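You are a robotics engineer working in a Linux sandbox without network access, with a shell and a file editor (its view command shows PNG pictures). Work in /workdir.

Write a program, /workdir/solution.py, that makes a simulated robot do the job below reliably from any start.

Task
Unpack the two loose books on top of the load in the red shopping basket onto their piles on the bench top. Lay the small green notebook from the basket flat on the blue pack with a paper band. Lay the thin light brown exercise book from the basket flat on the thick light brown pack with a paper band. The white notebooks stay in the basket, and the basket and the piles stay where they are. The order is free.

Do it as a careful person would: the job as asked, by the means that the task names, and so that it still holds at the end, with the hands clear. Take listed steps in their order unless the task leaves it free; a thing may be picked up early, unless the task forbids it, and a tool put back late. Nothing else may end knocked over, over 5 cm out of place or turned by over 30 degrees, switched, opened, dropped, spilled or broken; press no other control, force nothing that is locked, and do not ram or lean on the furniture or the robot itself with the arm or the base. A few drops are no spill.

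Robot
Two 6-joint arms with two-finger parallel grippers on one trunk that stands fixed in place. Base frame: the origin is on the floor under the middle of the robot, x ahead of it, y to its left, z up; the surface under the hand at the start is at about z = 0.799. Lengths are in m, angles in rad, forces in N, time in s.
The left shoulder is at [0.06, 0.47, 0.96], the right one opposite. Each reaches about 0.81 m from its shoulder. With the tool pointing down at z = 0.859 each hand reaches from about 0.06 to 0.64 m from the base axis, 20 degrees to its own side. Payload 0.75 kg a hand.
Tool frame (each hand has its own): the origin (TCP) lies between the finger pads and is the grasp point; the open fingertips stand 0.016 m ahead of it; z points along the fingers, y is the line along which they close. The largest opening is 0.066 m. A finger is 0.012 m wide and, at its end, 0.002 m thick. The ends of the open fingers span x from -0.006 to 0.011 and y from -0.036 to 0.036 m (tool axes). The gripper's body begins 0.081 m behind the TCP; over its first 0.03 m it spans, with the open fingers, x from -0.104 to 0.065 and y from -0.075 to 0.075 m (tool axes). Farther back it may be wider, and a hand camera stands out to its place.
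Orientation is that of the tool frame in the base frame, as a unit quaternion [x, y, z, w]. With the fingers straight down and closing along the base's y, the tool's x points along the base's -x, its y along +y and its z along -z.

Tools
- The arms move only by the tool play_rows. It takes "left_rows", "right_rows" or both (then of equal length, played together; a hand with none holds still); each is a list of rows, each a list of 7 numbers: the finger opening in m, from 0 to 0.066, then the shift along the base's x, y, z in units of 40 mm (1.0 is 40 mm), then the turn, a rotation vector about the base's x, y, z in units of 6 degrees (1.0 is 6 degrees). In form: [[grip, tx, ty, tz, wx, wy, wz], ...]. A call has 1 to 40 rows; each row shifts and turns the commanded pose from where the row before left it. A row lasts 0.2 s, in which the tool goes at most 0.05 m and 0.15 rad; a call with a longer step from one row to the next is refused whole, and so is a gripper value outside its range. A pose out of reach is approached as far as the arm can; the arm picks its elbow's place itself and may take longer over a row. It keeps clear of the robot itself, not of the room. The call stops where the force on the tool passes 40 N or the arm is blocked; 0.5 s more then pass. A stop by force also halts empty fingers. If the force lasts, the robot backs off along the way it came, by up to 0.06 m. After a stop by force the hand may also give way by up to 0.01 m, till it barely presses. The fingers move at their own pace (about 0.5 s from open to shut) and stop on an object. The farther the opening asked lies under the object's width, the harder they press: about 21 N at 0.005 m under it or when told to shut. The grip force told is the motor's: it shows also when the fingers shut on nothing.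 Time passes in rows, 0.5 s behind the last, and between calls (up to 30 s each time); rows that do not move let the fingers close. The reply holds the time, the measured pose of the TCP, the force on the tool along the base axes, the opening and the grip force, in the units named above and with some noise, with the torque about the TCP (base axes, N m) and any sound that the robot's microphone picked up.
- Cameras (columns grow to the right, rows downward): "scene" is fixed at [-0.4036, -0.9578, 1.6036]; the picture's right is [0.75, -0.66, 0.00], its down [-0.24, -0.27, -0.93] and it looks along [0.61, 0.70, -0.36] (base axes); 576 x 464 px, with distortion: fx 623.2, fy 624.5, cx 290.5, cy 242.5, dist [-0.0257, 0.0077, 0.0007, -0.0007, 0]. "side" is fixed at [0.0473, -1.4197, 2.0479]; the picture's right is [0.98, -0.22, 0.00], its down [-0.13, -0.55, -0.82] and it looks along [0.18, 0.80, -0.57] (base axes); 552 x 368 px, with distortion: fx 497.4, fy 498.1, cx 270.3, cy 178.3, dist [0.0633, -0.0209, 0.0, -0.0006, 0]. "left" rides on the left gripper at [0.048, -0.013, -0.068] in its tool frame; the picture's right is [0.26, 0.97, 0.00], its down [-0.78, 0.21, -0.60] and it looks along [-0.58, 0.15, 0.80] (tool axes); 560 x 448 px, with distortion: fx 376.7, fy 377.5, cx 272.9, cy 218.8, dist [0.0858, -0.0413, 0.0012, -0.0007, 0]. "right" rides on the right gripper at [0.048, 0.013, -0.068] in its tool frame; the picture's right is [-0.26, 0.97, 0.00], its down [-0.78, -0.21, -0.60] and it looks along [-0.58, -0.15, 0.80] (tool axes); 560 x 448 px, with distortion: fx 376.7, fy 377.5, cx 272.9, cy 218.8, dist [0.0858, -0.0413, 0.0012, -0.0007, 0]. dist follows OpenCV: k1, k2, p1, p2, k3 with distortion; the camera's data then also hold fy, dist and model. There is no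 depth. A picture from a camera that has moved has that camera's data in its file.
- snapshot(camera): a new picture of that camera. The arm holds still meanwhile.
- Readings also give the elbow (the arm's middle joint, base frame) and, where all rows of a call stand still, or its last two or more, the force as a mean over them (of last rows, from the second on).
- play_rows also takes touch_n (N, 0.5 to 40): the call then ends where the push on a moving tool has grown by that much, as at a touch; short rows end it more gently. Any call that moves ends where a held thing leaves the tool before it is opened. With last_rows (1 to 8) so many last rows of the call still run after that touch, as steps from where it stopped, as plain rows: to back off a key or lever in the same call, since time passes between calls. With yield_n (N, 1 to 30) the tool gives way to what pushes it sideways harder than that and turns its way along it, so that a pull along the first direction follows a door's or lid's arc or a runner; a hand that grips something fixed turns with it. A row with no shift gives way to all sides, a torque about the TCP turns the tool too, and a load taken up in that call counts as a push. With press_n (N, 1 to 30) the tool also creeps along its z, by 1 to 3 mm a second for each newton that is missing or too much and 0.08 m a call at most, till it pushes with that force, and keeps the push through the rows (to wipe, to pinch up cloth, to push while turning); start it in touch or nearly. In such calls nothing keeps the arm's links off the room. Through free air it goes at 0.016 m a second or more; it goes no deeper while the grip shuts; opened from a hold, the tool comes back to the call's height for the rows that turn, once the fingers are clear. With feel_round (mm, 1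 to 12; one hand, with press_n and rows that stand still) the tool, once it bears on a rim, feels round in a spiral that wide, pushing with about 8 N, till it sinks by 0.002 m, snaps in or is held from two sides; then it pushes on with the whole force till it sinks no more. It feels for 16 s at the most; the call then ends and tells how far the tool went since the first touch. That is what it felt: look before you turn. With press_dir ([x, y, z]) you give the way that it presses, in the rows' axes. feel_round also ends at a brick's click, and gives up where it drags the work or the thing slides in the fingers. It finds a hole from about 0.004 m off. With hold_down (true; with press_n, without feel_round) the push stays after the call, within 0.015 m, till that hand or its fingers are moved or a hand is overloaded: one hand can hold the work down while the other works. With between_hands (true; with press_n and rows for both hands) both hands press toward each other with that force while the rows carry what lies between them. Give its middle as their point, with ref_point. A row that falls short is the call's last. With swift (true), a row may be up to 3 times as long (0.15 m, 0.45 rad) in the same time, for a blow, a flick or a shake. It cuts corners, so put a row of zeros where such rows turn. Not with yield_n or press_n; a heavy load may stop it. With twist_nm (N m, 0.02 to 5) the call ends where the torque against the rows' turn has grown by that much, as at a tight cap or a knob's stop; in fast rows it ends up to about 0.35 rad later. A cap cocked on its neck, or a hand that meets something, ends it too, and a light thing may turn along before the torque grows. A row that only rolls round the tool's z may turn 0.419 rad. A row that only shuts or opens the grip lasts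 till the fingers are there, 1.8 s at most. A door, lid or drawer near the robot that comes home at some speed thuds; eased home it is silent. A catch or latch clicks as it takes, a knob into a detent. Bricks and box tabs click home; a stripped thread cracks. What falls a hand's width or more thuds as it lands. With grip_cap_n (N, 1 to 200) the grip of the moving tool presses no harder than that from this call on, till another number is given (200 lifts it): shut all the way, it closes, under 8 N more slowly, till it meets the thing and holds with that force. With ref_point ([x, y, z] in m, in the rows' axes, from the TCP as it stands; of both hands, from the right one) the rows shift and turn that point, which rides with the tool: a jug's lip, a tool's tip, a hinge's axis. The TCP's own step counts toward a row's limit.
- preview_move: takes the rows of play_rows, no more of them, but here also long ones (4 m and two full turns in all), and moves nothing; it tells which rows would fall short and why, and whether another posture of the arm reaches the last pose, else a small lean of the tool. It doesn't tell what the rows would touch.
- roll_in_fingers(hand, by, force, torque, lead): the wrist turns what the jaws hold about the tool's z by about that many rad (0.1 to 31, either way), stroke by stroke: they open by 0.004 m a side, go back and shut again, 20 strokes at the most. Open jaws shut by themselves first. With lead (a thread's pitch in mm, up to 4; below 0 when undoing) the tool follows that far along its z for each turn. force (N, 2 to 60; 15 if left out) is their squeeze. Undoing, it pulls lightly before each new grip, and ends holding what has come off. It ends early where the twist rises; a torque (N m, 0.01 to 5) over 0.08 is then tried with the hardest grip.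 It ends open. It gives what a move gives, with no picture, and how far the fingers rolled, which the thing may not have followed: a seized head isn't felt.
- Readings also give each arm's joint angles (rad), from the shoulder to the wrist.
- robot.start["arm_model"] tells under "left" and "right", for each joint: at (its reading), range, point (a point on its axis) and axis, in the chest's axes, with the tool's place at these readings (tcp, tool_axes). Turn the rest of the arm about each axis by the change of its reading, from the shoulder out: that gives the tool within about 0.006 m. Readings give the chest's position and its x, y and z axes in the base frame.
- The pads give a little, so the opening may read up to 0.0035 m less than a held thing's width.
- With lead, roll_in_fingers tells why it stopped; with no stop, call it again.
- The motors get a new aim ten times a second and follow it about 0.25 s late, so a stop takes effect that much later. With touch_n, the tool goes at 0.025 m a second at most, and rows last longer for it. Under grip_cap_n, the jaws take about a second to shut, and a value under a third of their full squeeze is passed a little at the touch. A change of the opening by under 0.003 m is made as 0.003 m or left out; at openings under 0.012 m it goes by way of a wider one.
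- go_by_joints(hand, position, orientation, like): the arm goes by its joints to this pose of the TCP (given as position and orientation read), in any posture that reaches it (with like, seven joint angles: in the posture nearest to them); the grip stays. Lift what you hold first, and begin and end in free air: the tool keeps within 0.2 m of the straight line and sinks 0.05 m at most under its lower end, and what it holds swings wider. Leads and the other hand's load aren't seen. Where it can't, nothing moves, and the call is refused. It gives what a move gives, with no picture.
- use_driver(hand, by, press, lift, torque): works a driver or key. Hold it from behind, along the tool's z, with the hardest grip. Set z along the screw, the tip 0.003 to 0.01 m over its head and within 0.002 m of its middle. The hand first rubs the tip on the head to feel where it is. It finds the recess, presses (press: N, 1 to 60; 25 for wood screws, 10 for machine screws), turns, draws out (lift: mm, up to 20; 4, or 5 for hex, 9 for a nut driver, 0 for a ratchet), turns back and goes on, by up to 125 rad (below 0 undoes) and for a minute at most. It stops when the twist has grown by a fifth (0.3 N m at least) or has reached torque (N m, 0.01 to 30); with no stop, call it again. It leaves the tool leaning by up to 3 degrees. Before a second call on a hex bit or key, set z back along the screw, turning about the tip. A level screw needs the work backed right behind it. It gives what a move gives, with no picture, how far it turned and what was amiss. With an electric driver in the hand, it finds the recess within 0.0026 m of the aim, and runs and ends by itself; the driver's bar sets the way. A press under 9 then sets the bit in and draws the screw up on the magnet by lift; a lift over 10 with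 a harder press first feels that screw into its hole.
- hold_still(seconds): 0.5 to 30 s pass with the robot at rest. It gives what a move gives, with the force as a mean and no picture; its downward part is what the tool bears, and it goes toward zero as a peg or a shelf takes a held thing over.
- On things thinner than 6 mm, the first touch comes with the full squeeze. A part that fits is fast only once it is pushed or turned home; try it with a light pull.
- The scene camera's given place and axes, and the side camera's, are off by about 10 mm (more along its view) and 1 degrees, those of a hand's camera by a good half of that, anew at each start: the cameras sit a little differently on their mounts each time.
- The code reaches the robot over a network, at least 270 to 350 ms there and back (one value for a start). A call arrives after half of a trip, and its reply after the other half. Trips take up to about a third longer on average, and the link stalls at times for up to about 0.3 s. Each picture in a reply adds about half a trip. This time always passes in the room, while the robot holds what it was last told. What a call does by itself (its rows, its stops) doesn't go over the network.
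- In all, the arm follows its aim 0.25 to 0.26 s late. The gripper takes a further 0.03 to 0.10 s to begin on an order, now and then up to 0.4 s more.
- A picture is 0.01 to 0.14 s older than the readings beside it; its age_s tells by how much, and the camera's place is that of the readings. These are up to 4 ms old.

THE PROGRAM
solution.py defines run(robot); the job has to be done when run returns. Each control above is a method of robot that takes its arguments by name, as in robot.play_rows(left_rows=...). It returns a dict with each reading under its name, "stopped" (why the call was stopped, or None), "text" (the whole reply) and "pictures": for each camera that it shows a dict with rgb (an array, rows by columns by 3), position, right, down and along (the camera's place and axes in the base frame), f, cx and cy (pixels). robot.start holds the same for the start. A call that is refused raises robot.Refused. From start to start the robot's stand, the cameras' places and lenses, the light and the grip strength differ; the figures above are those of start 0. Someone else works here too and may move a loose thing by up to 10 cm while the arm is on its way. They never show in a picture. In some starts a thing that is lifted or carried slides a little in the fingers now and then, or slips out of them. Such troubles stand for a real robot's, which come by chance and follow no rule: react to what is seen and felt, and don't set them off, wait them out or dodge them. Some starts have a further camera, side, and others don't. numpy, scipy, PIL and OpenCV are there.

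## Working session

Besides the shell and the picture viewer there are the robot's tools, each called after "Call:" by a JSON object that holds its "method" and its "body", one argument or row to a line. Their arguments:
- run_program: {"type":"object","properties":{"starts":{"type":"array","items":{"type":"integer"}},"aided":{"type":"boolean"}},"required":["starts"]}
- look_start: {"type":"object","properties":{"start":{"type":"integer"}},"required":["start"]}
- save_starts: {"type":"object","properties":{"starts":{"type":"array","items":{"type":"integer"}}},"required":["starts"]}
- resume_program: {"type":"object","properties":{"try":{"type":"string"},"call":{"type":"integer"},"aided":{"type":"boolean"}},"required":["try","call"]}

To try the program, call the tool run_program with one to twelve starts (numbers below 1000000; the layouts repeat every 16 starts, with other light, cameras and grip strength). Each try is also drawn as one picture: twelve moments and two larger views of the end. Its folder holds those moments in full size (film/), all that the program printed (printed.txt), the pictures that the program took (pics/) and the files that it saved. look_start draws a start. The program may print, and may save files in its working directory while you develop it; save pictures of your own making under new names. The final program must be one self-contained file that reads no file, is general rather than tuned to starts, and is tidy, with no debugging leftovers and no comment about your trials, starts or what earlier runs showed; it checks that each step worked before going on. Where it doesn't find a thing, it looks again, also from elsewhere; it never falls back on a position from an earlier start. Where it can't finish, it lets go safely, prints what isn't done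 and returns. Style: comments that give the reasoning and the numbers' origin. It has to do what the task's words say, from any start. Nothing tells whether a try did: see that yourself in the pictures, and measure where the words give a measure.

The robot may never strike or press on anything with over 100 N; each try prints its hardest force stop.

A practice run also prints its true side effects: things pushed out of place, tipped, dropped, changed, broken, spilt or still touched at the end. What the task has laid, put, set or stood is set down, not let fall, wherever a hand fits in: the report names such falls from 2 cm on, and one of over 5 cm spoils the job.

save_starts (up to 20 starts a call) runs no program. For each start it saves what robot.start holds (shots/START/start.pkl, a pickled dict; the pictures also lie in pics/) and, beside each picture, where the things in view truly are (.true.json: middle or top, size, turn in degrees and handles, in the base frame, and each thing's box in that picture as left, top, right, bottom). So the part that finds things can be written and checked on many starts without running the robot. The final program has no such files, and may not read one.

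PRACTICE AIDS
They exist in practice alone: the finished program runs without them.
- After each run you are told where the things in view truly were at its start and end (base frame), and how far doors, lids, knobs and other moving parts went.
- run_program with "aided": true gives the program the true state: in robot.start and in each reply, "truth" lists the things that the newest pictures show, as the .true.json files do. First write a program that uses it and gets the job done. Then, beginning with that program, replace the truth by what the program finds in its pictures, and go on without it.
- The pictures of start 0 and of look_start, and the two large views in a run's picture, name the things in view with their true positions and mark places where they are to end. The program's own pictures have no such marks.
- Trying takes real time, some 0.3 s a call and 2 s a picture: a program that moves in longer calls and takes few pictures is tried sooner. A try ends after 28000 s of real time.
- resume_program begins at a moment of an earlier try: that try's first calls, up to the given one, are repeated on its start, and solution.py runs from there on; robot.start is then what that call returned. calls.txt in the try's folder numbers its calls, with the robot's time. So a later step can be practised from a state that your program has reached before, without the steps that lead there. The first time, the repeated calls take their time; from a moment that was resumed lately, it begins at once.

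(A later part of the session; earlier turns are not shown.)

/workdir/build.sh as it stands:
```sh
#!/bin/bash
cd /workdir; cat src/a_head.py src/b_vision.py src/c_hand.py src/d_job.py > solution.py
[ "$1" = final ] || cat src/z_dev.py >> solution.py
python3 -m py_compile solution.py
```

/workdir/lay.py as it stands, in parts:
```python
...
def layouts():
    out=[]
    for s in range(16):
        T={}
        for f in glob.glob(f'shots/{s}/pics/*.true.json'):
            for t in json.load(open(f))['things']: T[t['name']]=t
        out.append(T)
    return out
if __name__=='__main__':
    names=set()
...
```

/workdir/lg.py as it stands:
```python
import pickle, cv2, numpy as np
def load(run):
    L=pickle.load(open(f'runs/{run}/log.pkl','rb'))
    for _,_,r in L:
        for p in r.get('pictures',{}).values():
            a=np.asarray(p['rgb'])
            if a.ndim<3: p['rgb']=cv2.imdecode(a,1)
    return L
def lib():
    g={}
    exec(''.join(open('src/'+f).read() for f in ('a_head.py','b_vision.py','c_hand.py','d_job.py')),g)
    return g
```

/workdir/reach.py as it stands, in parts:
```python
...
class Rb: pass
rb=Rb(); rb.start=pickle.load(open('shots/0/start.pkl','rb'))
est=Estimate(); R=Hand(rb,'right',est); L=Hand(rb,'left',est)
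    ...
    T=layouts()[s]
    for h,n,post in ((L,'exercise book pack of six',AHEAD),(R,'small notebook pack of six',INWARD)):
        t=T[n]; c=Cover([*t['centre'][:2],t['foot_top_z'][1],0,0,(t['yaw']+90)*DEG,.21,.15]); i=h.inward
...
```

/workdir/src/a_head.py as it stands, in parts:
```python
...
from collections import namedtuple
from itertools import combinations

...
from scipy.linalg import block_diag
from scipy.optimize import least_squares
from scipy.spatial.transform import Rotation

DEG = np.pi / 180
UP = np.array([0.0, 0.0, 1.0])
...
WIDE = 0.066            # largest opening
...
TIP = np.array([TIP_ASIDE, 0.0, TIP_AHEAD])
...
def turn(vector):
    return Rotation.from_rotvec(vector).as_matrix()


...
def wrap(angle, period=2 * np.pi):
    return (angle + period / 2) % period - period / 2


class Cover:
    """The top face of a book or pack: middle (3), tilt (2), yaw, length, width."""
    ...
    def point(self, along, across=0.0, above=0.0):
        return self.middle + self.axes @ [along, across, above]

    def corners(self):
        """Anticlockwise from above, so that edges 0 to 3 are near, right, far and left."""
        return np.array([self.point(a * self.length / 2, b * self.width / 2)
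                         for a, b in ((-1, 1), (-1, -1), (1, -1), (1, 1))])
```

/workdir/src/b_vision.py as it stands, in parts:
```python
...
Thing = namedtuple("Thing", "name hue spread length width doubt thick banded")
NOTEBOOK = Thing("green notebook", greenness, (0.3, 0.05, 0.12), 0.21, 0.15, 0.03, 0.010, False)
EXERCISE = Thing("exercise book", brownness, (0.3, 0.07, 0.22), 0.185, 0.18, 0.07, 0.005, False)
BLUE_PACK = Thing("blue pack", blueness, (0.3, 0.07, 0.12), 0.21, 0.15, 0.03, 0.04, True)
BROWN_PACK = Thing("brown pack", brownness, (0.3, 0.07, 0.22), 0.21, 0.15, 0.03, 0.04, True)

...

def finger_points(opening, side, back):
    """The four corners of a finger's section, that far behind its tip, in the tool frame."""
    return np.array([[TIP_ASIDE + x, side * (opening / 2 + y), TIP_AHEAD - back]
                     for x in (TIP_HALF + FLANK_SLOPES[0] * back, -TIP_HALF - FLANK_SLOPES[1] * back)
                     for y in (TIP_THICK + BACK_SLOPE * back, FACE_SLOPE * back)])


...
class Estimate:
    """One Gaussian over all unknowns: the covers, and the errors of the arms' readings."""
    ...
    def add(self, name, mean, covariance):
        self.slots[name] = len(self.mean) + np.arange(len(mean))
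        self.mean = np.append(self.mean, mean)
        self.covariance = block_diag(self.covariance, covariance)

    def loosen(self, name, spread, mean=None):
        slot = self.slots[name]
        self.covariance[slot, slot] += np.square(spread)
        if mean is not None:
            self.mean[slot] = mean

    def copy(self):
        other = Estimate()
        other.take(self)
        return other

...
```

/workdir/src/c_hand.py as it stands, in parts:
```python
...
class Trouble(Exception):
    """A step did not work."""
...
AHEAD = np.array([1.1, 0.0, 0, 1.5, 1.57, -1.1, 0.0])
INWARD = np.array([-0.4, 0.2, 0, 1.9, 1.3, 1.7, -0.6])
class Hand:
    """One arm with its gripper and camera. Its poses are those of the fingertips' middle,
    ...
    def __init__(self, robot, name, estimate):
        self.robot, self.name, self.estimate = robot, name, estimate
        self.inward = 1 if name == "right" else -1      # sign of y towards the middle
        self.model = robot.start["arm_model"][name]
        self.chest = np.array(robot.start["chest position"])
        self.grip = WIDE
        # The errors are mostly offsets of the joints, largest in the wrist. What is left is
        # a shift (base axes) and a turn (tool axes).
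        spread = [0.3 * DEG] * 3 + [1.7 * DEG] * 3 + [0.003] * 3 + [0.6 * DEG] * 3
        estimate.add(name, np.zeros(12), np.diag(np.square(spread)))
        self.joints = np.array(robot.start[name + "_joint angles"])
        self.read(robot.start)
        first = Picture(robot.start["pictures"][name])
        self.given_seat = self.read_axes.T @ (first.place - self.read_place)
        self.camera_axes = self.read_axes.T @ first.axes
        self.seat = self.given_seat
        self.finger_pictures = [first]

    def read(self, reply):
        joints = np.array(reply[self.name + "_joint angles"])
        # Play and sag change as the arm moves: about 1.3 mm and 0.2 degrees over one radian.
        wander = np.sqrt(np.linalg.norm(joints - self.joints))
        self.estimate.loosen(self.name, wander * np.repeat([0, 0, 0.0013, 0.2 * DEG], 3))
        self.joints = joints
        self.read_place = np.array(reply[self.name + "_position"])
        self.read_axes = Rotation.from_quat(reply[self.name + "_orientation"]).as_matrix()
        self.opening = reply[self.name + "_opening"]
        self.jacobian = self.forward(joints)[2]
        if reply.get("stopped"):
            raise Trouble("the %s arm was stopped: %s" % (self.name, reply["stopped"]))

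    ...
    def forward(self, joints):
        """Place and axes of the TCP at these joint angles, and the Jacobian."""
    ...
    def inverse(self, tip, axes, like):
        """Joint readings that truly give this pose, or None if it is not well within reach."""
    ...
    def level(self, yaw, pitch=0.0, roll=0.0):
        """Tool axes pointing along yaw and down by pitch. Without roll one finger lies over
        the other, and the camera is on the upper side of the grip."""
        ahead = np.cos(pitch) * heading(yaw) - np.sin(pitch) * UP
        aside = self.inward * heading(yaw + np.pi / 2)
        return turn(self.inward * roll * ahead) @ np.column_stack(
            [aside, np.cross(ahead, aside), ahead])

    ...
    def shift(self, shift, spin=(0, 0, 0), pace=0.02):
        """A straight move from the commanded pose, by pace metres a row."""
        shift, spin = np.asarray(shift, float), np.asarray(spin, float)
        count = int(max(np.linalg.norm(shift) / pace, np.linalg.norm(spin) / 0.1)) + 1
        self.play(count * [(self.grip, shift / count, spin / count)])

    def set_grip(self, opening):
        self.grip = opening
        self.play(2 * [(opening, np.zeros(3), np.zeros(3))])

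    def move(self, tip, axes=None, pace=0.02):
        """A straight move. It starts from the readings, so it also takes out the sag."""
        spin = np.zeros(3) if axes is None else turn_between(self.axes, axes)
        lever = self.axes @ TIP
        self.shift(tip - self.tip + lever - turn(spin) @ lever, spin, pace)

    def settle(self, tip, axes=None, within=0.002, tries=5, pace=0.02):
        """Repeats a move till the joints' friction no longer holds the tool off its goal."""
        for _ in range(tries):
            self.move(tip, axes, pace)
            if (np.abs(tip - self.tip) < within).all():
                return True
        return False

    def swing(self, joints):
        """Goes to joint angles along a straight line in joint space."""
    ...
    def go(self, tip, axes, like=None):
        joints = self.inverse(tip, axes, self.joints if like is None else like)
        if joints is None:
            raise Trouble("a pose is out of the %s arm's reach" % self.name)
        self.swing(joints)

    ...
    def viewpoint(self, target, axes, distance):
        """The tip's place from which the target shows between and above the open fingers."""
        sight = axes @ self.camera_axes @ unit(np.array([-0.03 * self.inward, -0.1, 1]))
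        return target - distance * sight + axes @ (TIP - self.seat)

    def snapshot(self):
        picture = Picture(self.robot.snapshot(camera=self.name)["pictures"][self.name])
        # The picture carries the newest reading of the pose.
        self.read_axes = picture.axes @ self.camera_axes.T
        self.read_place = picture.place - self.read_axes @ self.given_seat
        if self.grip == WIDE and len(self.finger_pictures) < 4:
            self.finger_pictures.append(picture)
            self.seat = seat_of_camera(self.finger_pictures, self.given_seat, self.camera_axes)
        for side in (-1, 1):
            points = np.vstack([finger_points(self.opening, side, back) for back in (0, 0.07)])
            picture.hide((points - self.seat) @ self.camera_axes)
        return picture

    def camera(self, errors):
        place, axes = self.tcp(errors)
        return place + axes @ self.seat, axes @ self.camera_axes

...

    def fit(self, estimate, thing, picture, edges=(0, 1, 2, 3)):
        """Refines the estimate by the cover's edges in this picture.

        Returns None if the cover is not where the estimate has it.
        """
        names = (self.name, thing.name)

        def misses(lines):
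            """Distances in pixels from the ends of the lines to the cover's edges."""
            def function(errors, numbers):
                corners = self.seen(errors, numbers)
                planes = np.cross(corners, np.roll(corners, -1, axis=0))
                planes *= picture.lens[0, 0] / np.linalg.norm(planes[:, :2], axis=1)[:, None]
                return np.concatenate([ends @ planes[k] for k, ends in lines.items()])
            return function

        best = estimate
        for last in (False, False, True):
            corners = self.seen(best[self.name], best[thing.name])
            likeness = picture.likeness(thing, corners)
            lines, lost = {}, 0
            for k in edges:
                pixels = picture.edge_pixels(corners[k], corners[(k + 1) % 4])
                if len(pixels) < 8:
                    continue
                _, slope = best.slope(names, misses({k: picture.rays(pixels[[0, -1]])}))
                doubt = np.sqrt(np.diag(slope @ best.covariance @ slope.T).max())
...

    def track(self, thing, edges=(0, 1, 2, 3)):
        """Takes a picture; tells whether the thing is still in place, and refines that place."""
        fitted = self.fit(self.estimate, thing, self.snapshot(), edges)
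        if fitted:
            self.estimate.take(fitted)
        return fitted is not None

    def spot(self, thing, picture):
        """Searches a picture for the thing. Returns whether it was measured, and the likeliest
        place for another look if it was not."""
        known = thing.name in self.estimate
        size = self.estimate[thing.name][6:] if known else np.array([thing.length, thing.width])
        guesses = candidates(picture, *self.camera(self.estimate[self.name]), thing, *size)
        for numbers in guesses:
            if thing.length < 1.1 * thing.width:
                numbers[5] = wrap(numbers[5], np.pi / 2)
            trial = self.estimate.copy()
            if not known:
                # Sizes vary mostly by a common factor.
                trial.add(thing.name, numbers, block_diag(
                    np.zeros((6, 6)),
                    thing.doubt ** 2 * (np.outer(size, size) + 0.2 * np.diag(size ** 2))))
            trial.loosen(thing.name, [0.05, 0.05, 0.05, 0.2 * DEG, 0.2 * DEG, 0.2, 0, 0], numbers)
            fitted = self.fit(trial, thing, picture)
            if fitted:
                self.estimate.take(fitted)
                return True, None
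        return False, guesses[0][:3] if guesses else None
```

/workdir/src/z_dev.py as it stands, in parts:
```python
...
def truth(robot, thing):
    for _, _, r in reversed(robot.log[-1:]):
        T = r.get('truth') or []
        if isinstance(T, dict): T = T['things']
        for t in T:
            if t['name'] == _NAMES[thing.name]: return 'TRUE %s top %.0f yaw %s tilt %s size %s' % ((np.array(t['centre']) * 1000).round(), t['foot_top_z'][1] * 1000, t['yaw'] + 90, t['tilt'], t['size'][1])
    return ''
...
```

```bash
cd /workdir && python3 - <<'EOF'
s=open('src/c_hand.py').read()
s=s.replace("len(self.finger_pictures) < 4","len(self.finger_pictures) < 3")
s=s.replace("""    def fit(self, estimate, thing, picture, edges=(0, 1, 2, 3)):""","""    def fit(self, estimate, thing, picture):""")
s=s.replace("""        best = estimate
        for last""","""        best = estimate
        edges = plain_edges(thing, Cover(best[thing.name]), self.camera(best[self.name])[0])
        for last""")
s=s.replace("def track(self, thing, edges=(0, 1, 2, 3)):","def track(self, thing):")
s=s.replace("self.snapshot(), edges)","self.snapshot())")
s=s.replace("""            if thing.length < 1.1 * thing.width:
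                numbers[5] = wrap(numbers[5], np.pi / 2)
""","""            # Of the yaws that give the same outline, take the one that leads away from this arm.
            if thing.length < 1.1 * thing.width:
                numbers[5] = wrap(numbers[5], np.pi / 2)
            else:
                away = self.inward * np.pi / 4
                numbers[5] = away + wrap(numbers[5] - away, np.pi)
""")
s=s.replace("""    def snapshot(self):""","""    def aim(self, target, distance, yaw, pitch, roll=0.0, like=None):
        \"\"\"Points the camera at the target, from the nearest pose to the one asked that is in reach.\"\"\"
        changes = product((0, -1, 1, -2, 2, -3, 3), (0, 1, 2), (0, -1, 1, -2))
        for sideways, steeper, farther in sorted(changes, key=np.linalg.norm):
            axes = self.level(yaw + 8 * DEG * sideways, pitch + 6 * DEG * steeper, roll)
            joints = self.inverse(self.viewpoint(target, axes, distance * 1.08 ** farther), axes,
                                  self.joints if like is None else like)
            if joints is not None:
                return self.swing(joints)
        raise Trouble("the %s camera gets no view" % self.name)

    def snapshot(self):""")
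s=s.replace("""        self.grip = WIDE
""","""        self.shoulder = self.chest + self.model["point"][1]
        self.grip = WIDE
""",1)
open('src/c_hand.py','w').write(s)
s=open('src/a_head.py').read()
s=s.replace("import combinations","import combinations, product").replace("from scipy.optimize import least_squares\n","")
open('src/a_head.py','w').write(s)
s=open('src/b_vision.py').read()
s=s.replace("""def finger_points(""","""def plain_edges(thing, cover, eye):
    \"\"\"The edges of a cover that cannot be mistaken from this place.\"\"\"
    along, across, above = (eye - cover.middle) @ cover.axes
    if not thing.banded:
        return [0, 1, 2, 3]
    # A pack's tall spine has the colour of its top, so a long side counts only while it faces
    # away. In a flat view the band comes close to the far edge.
    plain = (True, across > -cover.width / 2, above > 0.6 * (cover.length / 2 - along),
             across < cover.width / 2)
    return [edge for edge in range(4) if plain[edge]]


def finger_points(""")
open('src/b_vision.py','w').write(s)
EOF
cat > src/d_job.py <<'EOF'
def state(h,tag=''): print(tag,h.name,(h.tip*1000).round(1),'z axis',h.axes[:,2].round(3),'open',h.opening,'q',h.joints.round(2))
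def peek(h,book,tag):
    h.snapshot(); state(h,tag); print('      ',truth(h.robot,book))
def run(robot):
    est=Estimate(); R=Hand(robot,'right',est); L=Hand(robot,'left',est)
    aim=np.array([.5,0,1.18])
    for h,book,pack,depth,gap,yaw0,post in ((R,NOTEBOOK,BLUE_PACK,.027,.005,80*DEG,INWARD),(L,EXERCISE,BROWN_PACK,.021,.0035,0,AHEAD)):
        s=h.inward
        outer=lambda: h.go(np.array([.33,-s*.42,1.25]),h.level(s*50*DEG,20*DEG),INWARD)
        inner=lambda: h.go(np.array([.30,-s*.25,1.29]),h.level(s*10*DEG,10*DEG),AHEAD)
        outer()
        if post is AHEAD: inner()
        h.aim(np.array([.45,-s*.33,.93]),.36,yaw0,15*DEG,90*DEG,post)
        ok,guess=h.spot(pack,h.snapshot())
        if not ok:
            h.aim(guess,.33,yaw0,15*DEG,90*DEG,post); print(h.spot(pack,h.snapshot()))
        for d in (.31,.22):
            p=Cover(est[pack.name]); h.aim(p.point(-.01),d,p.yaw,15*DEG,90*DEG); h.track(pack)
        p=Cover(est[pack.name]); h.aim(p.point(-.01),.33,p.yaw,15*DEG,90*DEG)
        if post is INWARD: outer()
        inner()
        h.aim(aim,.33,s*42*DEG,32*DEG,0,AHEAD)
        print(h.spot(book,h.snapshot()),h.seat*1000)
        c=Cover(est[book.name]); aim=c.middle
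        h.aim(c.point(-.03),.23,c.yaw+s*33*DEG,25*DEG,0,AHEAD)
        h.track(book); c=Cover(est[book.name])
        yaw=c.yaw+s*5*DEG
        h.go(c.point(-c.length/2-.05,-s*.03,.04),h.level(yaw+s*8*DEG))
        if not h.track(book): raise Trouble('moved')
        c=Cover(est[book.name])
        h.settle(c.point(-c.length/2-.03,-s*.004,.012),h.level(yaw),within=.004)
        if not h.track(book): raise Trouble('moved')
        c=Cover(est[book.name])
        h.grip=book.thick+.018
        up=-book.thick-gap+h.grip/2
        for d in (-.02,-.008,.008,depth):
            t=c.point(-c.length/2+d,0,up); h.settle(t,h.level(yaw),within=np.array([.002,.004,.0015]),pace=.008,tries=3)
        h.set_grip(0); h.held=(book,h.axes.T@(c.corners()-h.tip).T); peek(h,book,'shut')
        h.shift([0,0,.02],pace=.006); h.shift([0,0,.04],pace=.01); peek(h,book,'up')
        h.go(np.array([.28,-s*.25,1.26]),h.level(s*10*DEG),AHEAD); peek(h,book,'hub')
        if post is INWARD: h.go(np.array([.36,-s*.50,1.24]),h.level(s*60*DEG),INWARD)
        p=Cover(est[pack.name])
        def out(angle,above):
            t=turn(-s*angle*UP)
            return h.shoulder+t@(p.point(-p.length/2-.01,0,above+book.thick/2)-h.shoulder), t@h.level(p.yaw+s*5*DEG)
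        A=.13/np.linalg.norm((p.middle-h.shoulder)[:2])
        if post is AHEAD: h.go(*out(A,.33))
        h.go(*out(A,.15)); peek(h,book,'mid')
        h.move(*out(A,.05)); h.settle(*out(A,.02),within=.003,pace=.01); peek(h,book,'low')
        h.settle(*out(A/2,.02),within=.003,pace=.01,tries=1); state(h)
        h.settle(*out(0,.02),within=.003,pace=.01); peek(h,book,'over')
        h.settle(*out(0,0),within=.002,pace=.005,tries=2); peek(h,book,'down'); robot.snapshot(camera='scene')
        h.held=None
        h.set_grip(WIDE); peek(h,book,'open')
        h.move(p.point(-p.length/2-.01-depth-.025,0,.01),pace=.01); peek(h,book,'back')
        h.move(p.point(-p.length/2-.01-depth-.025,0,.12))
        x=est[book.name].copy(); x[:3]=p.point(-p.length/2-.01-depth+c.length/2,0,book.thick); x[5]=p.yaw
        est.loosen(book.name,[.01,.01,.003,.2*DEG,.2*DEG,3*DEG,0,0],x)
        for k in range(2):
            h.aim(p.point(-.03),.29,p.yaw,15*DEG,90*DEG); h.track(book)
            if k: break
            c=Cover(est[book.name]); p=Cover(est[pack.name])
            off=(p.middle-c.middle)*[1,1,0]; print('off',off)
            ax=h.level(p.yaw,35*DEG,90*DEG); h.grip=.04
            a=p.point(-p.length/2+.05,0,book.thick)
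            h.move(a+.04*UP,ax); h.settle(a+.015*UP,ax,within=.003); peek(h,book,'above')
            h.move(a-.002*UP,pace=.004); peek(h,book,'press')
            h.shift(off,pace=.005); peek(h,book,'dragged'); robot.snapshot(camera='scene')
            h.shift(.04*UP,pace=.01); peek(h,book,'lifted'); h.set_grip(WIDE)
        if post is INWARD: outer()
        else: inner()
        print('errors',est[h.name][:6]/DEG,est[h.name][6:9]*1000,est[h.name][9:]/DEG)
EOF
cat > mock.py <<'EOF'
# kinematic mock with clearance report
from lg import *; from lay import layouts
import sys, io, contextlib, traceback
G=lib(); globals().update(G)
np.set_printoptions(precision=2,suppress=True,linewidth=220)
START=pickle.load(open('shots/0/start.pkl','rb'))
def box(P,lo,hi,r=0):
    c=(np.array(lo)+hi)/2; hf=(np.array(hi)-lo)/2
    q=np.abs(P-c)-hf; q[:,:2]+=r
    d2=np.linalg.norm(np.maximum(q[:,:2],0),axis=1)+np.minimum(q[:,:2].max(1),0)-r
    q=np.c_[d2,q[:,2]]; return np.linalg.norm(np.maximum(q,0),axis=1)+np.minimum(q.max(1),0)
def obstacles(P):
    wall=np.min([box(P,(.39-.028*t,-.2-.062*t,.8+.29*t),(.67+.028*t,.165+.067*t,.86+.275*t),.04) for t in np.linspace(0,1,8)],axis=0)
    return dict(rim=box(P,(.35,-.275,1.125),(.71,.245,1.166),.05),wall=wall,load=box(P,(.37,-.15,1.17),(.655,.11,1.185)),
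      pull=box(P,(.41,.235,.962),(.65,.287,1.14)),blue=np.minimum(box(P,(.336,-.439,.904),(.486,-.229,.944)),box(P,(.306,-.422,.8),(.556,-.246,.904))),
      brown=np.min([box(P,(.305,.221,.879),(.515,.371,.919)),box(P,(.342,.19,.8),(.518,.441,.879)),box(P,(.342,.24,.8),(.518,.491,.839))],axis=0),bench=P[:,2]-.8)
class Mock:
    class Refused(Exception): pass
    def __init__(s,shift,yaw):
        s.start=START; s.q={n:np.array(START[n+'_joint angles']) for n in ('left','right')}; s.o={'left':WIDE,'right':WIDE}; s.hands={}
        s.R=turn(yaw*UP); s.t=np.array(shift); s.yaw=yaw; s.rep=[]
    def w(s,p): return s.t+s.R@(np.array(p)-[.411,-.334,.924])
    def true(s,thing):
        p,y,l,w={'green notebook':((.442,-.024,1.195),0,.21,.15),'exercise book':((.462,-.023,1.185),0,.2,.194),'blue pack':((.411,-.334,.944),90,.21,.15),'brown pack':((.41,.296,.919),0,.21,.15)}[thing.name]
        return np.array([*s.w(p),0,0,y*DEG+s.yaw,l,w])
    def reply(s):
        r={'text':'','stopped':None}
        for n,h in s.hands.items():
            p,a,_=h.forward(s.q[n]); r.update({n+'_position':p,n+'_orientation':Rotation.from_matrix(a).as_quat(),n+'_opening':s.o[n],n+'_joint angles':s.q[n].copy()})
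        return r
    def check(s,n,Q):
        h=s.hands[n]; worst={}; tilt=0; rmin=9
        for q in Q:
            p,a,_=h.forward(q); o=s.o[n]; hw=max(.05,o/2+.042)
            parts={'finger':np.vstack([finger_points(o,sd,b) for sd in (-1,1) for b in (0,.02,.04,.06,.08,.097)]),
              'body':np.array([[x,y,z] for x in (-.05,0,.065) for y in (-hw,0,hw) for z in (-.081,-.11)]+[[-.104,y,z] for y in (-.025,.025) for z in (-.081,-.13)]+[[x,y,z] for x in (-.04,.04) for y in (-.04,.04) for z in (-.15,-.2,-.24)])}
            parts={k:v@a.T+p for k,v in parts.items()}
            if getattr(h,'held',None):
                C=(a@h.held[1]).T+p+a@TIP; parts['book']=np.vstack([np.linspace(C[i],C[(i+1)%4],12) for i in range(4)]); tilt=max(tilt,np.arccos(min(1,abs(a[2,1])))/DEG)
            rmin=min(rmin,np.linalg.norm((p-.2*a[:,2]-h.shoulder)[:2])) if p[2]-.2*a[2,2]<1.1 else rmin
            for k,P in parts.items():
                for ob,d in obstacles((P-s.t)@s.R+[.411,-.334,.924]).items(): worst[k+'-'+ob]=min(worst.get(k+'-'+ob,9),d.min())
        fr=[f for f in traceback.extract_stack() if f.filename=='<string>' and f.lineno>NJ]
        s.rep.append((n,tuple(f.lineno-NJ for f in fr),worst,tilt,rmin,np.abs(np.array(Q)[:,5]).min(),np.abs(np.array(Q)[-1]-Q[0]).max()))
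    def go_by_joints(s,hand,position,orientation,like):
        s.check(hand,np.linspace(s.q[hand],like,14)); s.q[hand]=np.array(like); return s.reply()
    def play_rows(s,**kw):
        (k,rows),=kw.items(); n=k[:-5]; h=s.hands[n]; p,a,_=h.forward(s.q[n]); Q=[s.q[n]]
        for r in rows:
            p=p+np.array(r[1:4])*.04; a=turn(np.array(r[4:])*6*DEG)@a; s.o[n]=r[0] or .007
            q=h.inverse(p+a@TIP,a,s.q[n])
            if q is None: raise RuntimeError('row out of reach %s %s'%(n,s.q[n]))
            s.q[n]=q; Q.append(q)
        s.check(n,Q); return s.reply()
    def snapshot(s,**k): pass
NJ=sum(len(open('src/'+f).read().splitlines()) for f in ('a_head.py','b_vision.py','c_hand.py'))
_init=Hand.__init__
def init(s,robot,name,*a): _init(s,robot,name,*a); robot.hands[name]=s
def spot(s,thing,pic):
    if thing.name not in s.estimate: s.estimate.add(thing.name,s.robot.true(thing),np.eye(8)*1e-6)
    return True,None
Hand.__init__=init; Hand.snapshot=lambda s:None; Hand.track=lambda s,*a,**k:True; Hand.spot=spot
G['truth']=lambda *a:''
if __name__=='__main__':
    LS=[(T['small notebook pack of six']['centre'],T['small notebook pack of six']['yaw']*DEG) for T in layouts()]
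    if len(sys.argv)>1:
        rng=np.random.default_rng(0)
        for _ in range(int(sys.argv[1])):
            y=rng.uniform(-8,8)*DEG; b=np.array([rng.uniform(.52,.65),rng.uniform(-.04,.03),.924+rng.uniform(-.01,.01)]); LS.append((b+turn(y*UP)@[-.119,-.316,0],y))
    def one(i):
        m=Mock(*LS[i]); err=None
        with contextlib.redirect_stdout(io.StringIO()) as o:
            try: run(m)
            except Exception as e: err=(repr(e),[f.lineno-NJ for f in traceback.extract_tb(e.__traceback__) if f.filename=='<string>' and f.lineno>NJ])
        if 'ot done' in o.getvalue(): err=o.getvalue()[-200:]
        return m.rep,err
    from multiprocessing import Pool
    agg={}
    for i,(rep,err) in enumerate(Pool(4).map(one,range(len(LS)))):
        if err: print('layout',i,np.array(LS[i][0]),round(LS[i][1]/DEG),err)
        for n,line,worst,tilt,rmin,wr,big in rep:
            a=agg.setdefault((n,line),{'tilt':0,'r':9,'wr':9,'big':0}); a['tilt']=max(a['tilt'],tilt); a['r']=min(a['r'],rmin); a['wr']=min(a['wr'],wr); a['big']=max(a['big'],big)
            for k,v in worst.items():
                if v<a.get(k,(9,))[0]: a[k]=(v,i)
    for (n,line),a in agg.items():
        o=['%s %.0f(%d)'%(k,v[0]*1000,v[1]) for k,v in a.items() if '-' in k and v[0]<.03]
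        if a['tilt']>3: o.append('tilt %.0f'%a['tilt'])
        if a['r']<.14: o.append('r %.3f'%a['r'])
        if a['wr']<.25: o.append('wrist %.2f'%a['wr'])
        if a['big']>2: o.append('big %.1f'%a['big'])
        if o: print(n[0],line,*o)
EOF
nproc; time OMP_NUM_THREADS=1 python3 mock.py; cat -n src/d_job.py | cut -c1-60 | sed -n '8,70p' | awk '{printf "%s|", $0} NR%3==0{print ""}' | tr -s ' '
```

```text
2
r (21, 10) wrist 0.05 big 2.9
r (37,) finger-rim 6(5) finger-load 6(5)
r (38,) finger-rim 15(5) finger-load 7(5)
r (39,) finger-rim 15(5) finger-load 7(5) book-rim 29(7) book-load 10(7)
r (41,) tilt 5 wrist 0.10 big 3.2
r (49,) book-blue 26(12)
r (50,) book-blue 26(2)
r (51,) finger-blue 22(5) book-blue 26(2)
r (52,) finger-blue 10(0) book-blue 6(2)
r (54,) finger-blue 10(0)
r (55,) finger-blue 10(0)
r (66,) finger-blue 21(8)
r (67,) finger-blue 4(8)
r (68,) finger-blue 4(8)
r (69,) finger-blue 4(8)
l (12, 10) wrist 0.05 big 2.9
l (18,) r 0.110
l (19,) r 0.116
l (21, 10) big 2.3
l (31,) finger-rim 18(0)
l (37,) finger-rim 1(2) finger-wall 29(2) finger-load -7(5)
l (38,) finger-rim 5(6) finger-load -2(2)
l (39,) finger-rim 5(6) finger-load -2(2) book-rim 19(0) book-load 0(0)
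l (47,) wrist 0.22
l (48,) book-pull 3(0) tilt 5 r 0.120 wrist 0.22
l (49,) finger-brown 1(5) book-pull 15(5) book-brown 19(8) r 0.120
l (50,) finger-brown 1(5) book-pull 23(2) book-brown 19(8) r 0.119
l (51,) finger-brown 9(5) book-wall 5(2) book-pull 23(2) book-brown 19(8) r 0.119
l (52,) finger-brown 10(6) book-wall 5(3) book-pull 24(2) book-brown -1(8) r 0.120
l (54,) finger-brown 10(6) r 0.120
l (55,) finger-brown 10(6) r 0.092
l (56,) r 0.092
l (60,) finger-pull 16(6) r 0.086 wrist 0.20
l (66,) finger-brown 16(2) r 0.110 wrist 0.23
l (67,) finger-brown -1(2)
l (68,) finger-brown -1(2) body-brown 28(2)
l (69,) finger-pull 16(6) finger-brown -1(2) body-brown 28(2) wrist 0.20
l (71, 10) big 2.5
 8	 s=h.inward| 9	 outer=lambda: h.go(np.array([.33,-s*.42,1.25]| 10	 inner=lambda: h.go(np.array([.30,-s*.25,1.29]|
 11	 outer()| 12	 if post is AHEAD: inner()| 13	 h.aim(np.array([.45,-s*.33,.93]),.36,yaw0,15*|
 14	 ok,guess=h.spot(pack,h.snapshot())| 15	 if not ok:| 16	 h.aim(guess,.33,yaw0,15*DEG,90*DEG,post);|
 17	 for d in (.31,.22):| 18	 p=Cover(est[pack.name]); h.aim(p.point(-.| 19	 p=Cover(est[pack.name]); h.aim(p.point(-.01),|
 20	 if post is INWARD: outer()| 21	 inner()| 22	 h.aim(aim,.33,s*42*DEG,32*DEG,0,AHEAD)|
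 23	 print(h.spot(book,h.snapshot()),h.seat*1000)| 24	 c=Cover(est[book.name]); aim=c.middle| 25	 h.aim(c.point(-.03),.23,c.yaw+s*33*DEG,25*DEG|
 26	 h.track(book); c=Cover(est[book.name])| 27	 yaw=c.yaw+s*5*DEG| 28	 h.go(c.point(-c.length/2-.05,-s*.03,.04),h.le|
 29	 if not h.track(book): raise Trouble('moved')| 30	 c=Cover(est[book.name])| 31	 h.settle(c.point(-c.length/2-.03,-s*.004,.012|
 32	 if not h.track(book): raise Trouble('moved')| 33	 c=Cover(est[book.name])| 34	 h.grip=book.thick+.018|
 35	 up=-book.thick-gap+h.grip/2| 36	 for d in (-.02,-.008,.008,depth):| 37	 t=c.point(-c.length/2+d,0,up); h.settle(t|
 38	 h.set_grip(0); h.held=(book,h.axes.T@(c.corne| 39	 h.shift([0,0,.02],pace=.006); h.shift([0,0,.0| 40	 h.go(np.array([.28,-s*.25,1.26]),h.level(s*10|
 41	 if post is INWARD: h.go(np.array([.36,-s*.50,| 42	 p=Cover(est[pack.name])| 43	 def out(angle,above):|
 44	 t=turn(-s*angle*UP)| 45	 return h.shoulder+t@(p.point(-p.length/2-| 46	 A=.13/np.linalg.norm((p.middle-h.shoulder)[:2|
 47	 if post is AHEAD: h.go(*out(A,.33))| 48	 h.go(*out(A,.15)); peek(h,book,'mid')| 49	 h.move(*out(A,.05)); h.settle(*out(A,.02),wit|
 50	 h.settle(*out(A/2,.02),within=.003,pace=.01,t| 51	 h.settle(*out(0,.02),within=.003,pace=.01); p| 52	 h.settle(*out(0,0),within=.002,pace=.005,trie|
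 53	 h.held=None| 54	 h.set_grip(WIDE); peek(h,book,'open')| 55	 h.move(p.point(-p.length/2-.01-depth-.025,0,.|
 56	 h.move(p.point(-p.length/2-.01-depth-.025,0,.| 57	 x=est[book.name].copy(); x[:3]=p.point(-p.len| 58	 est.loosen(book.name,[.01,.01,.003,.2*DEG,.2*|
 59	 for k in range(2):| 60	 h.aim(p.point(-.03),.29,p.yaw,15*DEG,90*D| 61	 if k: break|
 62	 c=Cover(est[book.name]); p=Cover(est[pack| 63	 off=(p.middle-c.middle)*[1,1,0]; print('o| 64	 ax=h.level(p.yaw,35*DEG,90*DEG); h.grip=.|
 65	 a=p.point(-p.length/2+.05,0,book.thick)| 66	 h.move(a+.04*UP,ax); h.settle(a+.015*UP,a| 67	 h.move(a-.002*UP,pace=.004); peek(h,book,|
 68	 h.shift(off,pace=.005); peek(h,book,'drag| 69	 h.shift(.04*UP,pace=.01); peek(h,book,'li| 70	 if post is INWARD: outer()|
real	0m11.772s
user	0m22.682s
sys	0m0.254s
```

```bash
cd /workdir && sed -i 's/yaw=c.yaw+s\*5\*DEG/yaw=c.yaw+3*DEG/; s/t@h.level(p.yaw+s\*5\*DEG)/t@h.level(p.yaw+3*DEG)/' src/d_job.py && OMP_NUM_THREADS=1 python3 mock.py | grep -v '^r' ; bash build.sh
```

```text
layout 2 [ 0.47 -0.29  0.92] -7 ("RuntimeError('row out of reach right [ 1.23  0.8   0.    0.4   1.67 -1.32 -0.38]')", [39])
layout 5 [ 0.5  -0.32  0.92] 5 ("RuntimeError('row out of reach left [ 1.25  0.79  0.    0.41  1.64 -1.4  -0.38]')", [39])
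l (12, 10) wrist 0.05 big 2.9
l (18,) r 0.110
l (19,) r 0.116
l (21, 10) big 2.3
l (31,) finger-rim 18(6)
l (37,) finger-rim 1(9) finger-wall 29(6) finger-load -7(0)
l (38,) finger-rim 6(6) finger-load -2(9)
l (39,) finger-rim 6(6) finger-load -2(9) book-rim 19(0) book-load 0(0)
l (48,) book-pull 1(0)
l (49,) finger-brown 1(0) book-pull 16(0) book-brown 19(8)
l (50,) finger-brown 1(0) book-pull 24(13) book-brown 19(8)
l (51,) finger-brown 9(0) book-wall 5(9) book-pull 24(6) book-brown 19(8)
l (52,) finger-brown 10(0) book-wall 5(9) book-pull 24(6) book-brown -1(8)
l (54,) finger-brown 10(0)
l (55,) finger-brown 10(0) r 0.119
l (56,) r 0.119
l (60,) finger-pull 16(6) r 0.092
l (66,) finger-brown 16(8) r 0.110
l (67,) finger-brown -1(13)
l (68,) finger-brown -1(13) body-brown 28(13)
l (69,) finger-pull 16(6) finger-brown -1(13) body-brown 28(13)
l (71, 10) big 2.4
```

Call:
{"method": "run_program", "body": {
  "starts": [0,6],
  "aided": true
}}

```text
start 0: the program ran to its end; ended at 164 s after 123 calls; force stops 0; side effects: none; picture: runs/007_start0/film.png
truly, at the start (base frame, m): small plain notebook middle [0.442, -0.024, 1.189], turned -90.0 degrees; small notebook pack of six middle [0.411, -0.334, 0.924], turned 0.0 degrees; exercise book middle [0.462, -0.023, 1.182], turned -90.0 degrees; exercise book pack of six middle [0.41, 0.296, 0.899], turned -90.0 degrees; notebook pack of five middle [0.431, -0.334, 0.887], turned -90.0 degrees; bench basket pull handle middle [0.53, 0.264, 1.025], turned to -0.0 degrees (shut 0.0, open 140.0); bench basket rear handle middle [0.531, -0.199, 1.161], turned to -0.0 degrees (shut 0.0, open 92.0); notebook pack of five middle [0.431, -0.334, 0.852], turned -90.0 degrees; notebook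 pack of four middle [0.43, 0.316, 0.859], turned 0.0 degrees; notebook pack of four middle [0.43, 0.366, 0.819], turned 0.0 degrees; bench basket front handle middle [0.53, 0.163, 1.161], turned to -0.0 degrees (shut 0.0, open 92.0); notebook pack of five middle [0.431, -0.334, 0.817], turned -90.0 degrees; bench basket rear left wheel middle [0.383, -0.197, 0.83], turned to -0.0 degrees (shut 0.0, open 360.0)
truly, at the end (base frame, m): small plain notebook middle [0.411, -0.368, 0.949], turned 0.0 degrees; small notebook pack of six middle [0.411, -0.334, 0.924], turned 0.0 degrees; exercise book middle [0.36, 0.303, 0.922], turned -89.0 degrees; exercise book pack of six middle [0.41, 0.296, 0.899], turned -90.0 degrees; notebook pack of four middle [0.43, 0.316, 0.859], turned 0.0 degrees; bench basket front left wheel middle [0.382, 0.159, 0.83], turned to -0.0 degrees (shut 0.0, open 360.0); notebook pack of four middle [0.43, 0.366, 0.819], turned 0.0 degrees; bench basket pull handle middle [0.53, 0.264, 1.025], turned to -0.0 degrees (shut 0.0, open 140.0); bench basket rear handle middle [0.531, -0.199, 1.161], turned to -0.0 degrees (shut 0.0, open 92.0); notebook pack of five middle [0.431, -0.334, 0.887], turned -90.0 degrees; bench basket front handle middle [0.53, 0.163, 1.161], turned to -0.0 degrees (shut 0.0, open 92.0); notebook pack of five middle [0.431, -0.334, 0.852], turned -90.0 degrees; notebook pack of three middle [0.53, -0.014, 0.931], turned 179.0 degrees; notebook pack of three middle [0.53, -0.01, 1.001], turned 179.0 degrees; shopping basket middle [0.53, -0.018, 0.989], turned -90.0 degrees; notebook pack of three middle [0.53, -0.021, 0.896], turned -179.0 degrees
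truly, parts that move: bench basket pull handle turns from 0 (shut) to 140 (open) degrees: -0 at the start, -0 to -0 on the way, -0 at the end; bench basket rear handle turns from 0 (shut) to 92 (open) degrees: -0 at the start, -0 to -0 on the way, -0 at the end; bench basket front handle turns from 0 (shut) to 92 (open) degrees: -0 at the start, -0 to -0 on the way, -0 at the end; bench basket rear left wheel turns from 0 (shut) to 360 (open) degrees: -0 at the start, -0 to -0 on the way, -0 at the end; bench basket rear right wheel turns from 0 (shut) to 360 (open) degrees: -0 at the start, -0 to -0 on the way, -0 at the end; white grid notebook cover turns from 0 (shut) to 180 (open) degrees: -0 at the start, -0 to -0 on the way, -0 at the end; white ruled notebook cover turns from 0 (shut) to 180 (open) degrees: -0 at the start, -0 to -0 on the way, -0 at the end; bench basket front left wheel turns from 0 (shut) to 360 (open) degrees: -0 at the start, -0 to -0 on the way, -0 at the end
CRASH

start 6: the program ran to its end; ended at 189 s after 136 calls; force stops 0; side effects: none; picture: runs/007_start6/film.png
truly, at the start (base frame, m): small plain notebook middle [0.488, 0.023, 1.186], turned -93.0 degrees; small notebook pack of six middle [0.44, -0.285, 0.92], turned -3.0 degrees; exercise book middle [0.508, 0.022, 1.178], turned -93.0 degrees; exercise book pack of six middle [0.472, 0.344, 0.895], turned -93.0 degrees; bench basket pull handle middle [0.59, 0.306, 1.021], turned to -0.0 degrees (shut 0.0, open 140.0); notebook pack of five middle [0.46, -0.286, 0.883], turned -93.0 degrees; notebook pack of four middle [0.493, 0.363, 0.855], turned -3.0 degrees; bench basket front handle middle [0.585, 0.205, 1.157], turned to -0.0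 degrees (shut 0.0, open 92.0); notebook pack of five middle [0.46, -0.286, 0.848], turned -93.0 degrees; notebook pack of four middle [0.495, 0.413, 0.815], turned -3.0 degrees; bench basket rear handle middle [0.567, -0.157, 1.157], turned to -0.0 degrees (shut 0.0, open 92.0); notebook pack of five middle [0.46, -0.286, 0.813], turned -93.0 degrees; bench basket front left wheel middle [0.437, 0.209, 0.826], turned to -0.0 degrees (shut 0.0, open 360.0)
truly, at the end (base frame, m): small plain notebook middle [0.438, -0.32, 0.945], turned -3.0 degrees; small notebook pack of six middle [0.44, -0.285, 0.92], turned -3.0 degrees; exercise book middle [0.432, 0.35, 0.918], turned -92.0 degrees; exercise book pack of six middle [0.472, 0.344, 0.895], turned -93.0 degrees; bench basket front handle middle [0.585, 0.205, 1.157], turned to -0.0 degrees (shut 0.0, open 92.0); bench basket rear handle middle [0.567, -0.157, 1.157], turned to -0.0 degrees (shut 0.0, open 92.0); notebook pack of five middle [0.576, 0.029, 1.158], turned -93.0 degrees; notebook pack of five middle [0.576, 0.029, 1.123], turned -93.0 degrees; bench basket pull handle middle [0.59, 0.306, 1.021], turned to -0.0 degrees (shut 0.0, open 140.0); notebook pack of three middle [0.576, 0.029, 1.088], turned -93.0 degrees; notebook pack of five middle [0.46, -0.286, 0.883], turned -93.0 degrees; white grid notebook cover middle [0.576, 0.024, 1.071], turned to -0.0 degrees (shut 0.0, open 180.0); grid notebook middle [0.576, 0.024, 1.064], turned 177.0 degrees; white ruled notebook cover middle [0.576, 0.024, 1.057], turned to -0.0 degrees (shut 0.0, open 180.0); ruled notebook middle [0.576, 0.024, 1.05], turned 174.0 degrees; grid notebook middle [0.576, 0.024, 1.036], turned 176.0 degrees
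truly, parts that move: bench basket pull handle turns from 0 (shut) to 140 (open) degrees: -0 at the start, -0 to -0 on the way, -0 at the end; bench basket front handle turns from 0 (shut) to 92 (open) degrees: -0 at the start, -0 to -0 on the way, -0 at the end; bench basket rear handle turns from 0 (shut) to 92 (open) degrees: -0 at the start, -0 to -0 on the way, -0 at the end; bench basket front left wheel turns from 0 (shut) to 360 (open) degrees: -0 at the start, -0 to -0 on the way, -0 at the end; bench basket rear left wheel turns from 0 (shut) to 360 (open) degrees: -0 at the start, -0 to -0 on the way, -0 at the end; bench basket rear right wheel turns from 0 (shut) to 360 (open) degrees: -0 at the start, -0 to -0 on the way, -0 at the end; white grid notebook cover turns from 0 (shut) to 180 (open) degrees: -0 at the start, -0 to -0 on the way, -0 at the end; white ruled notebook cover turns from 0 (shut) to 180 (open) degrees: -0 at the start, -0 to -0 on the way, -0 at the end
```

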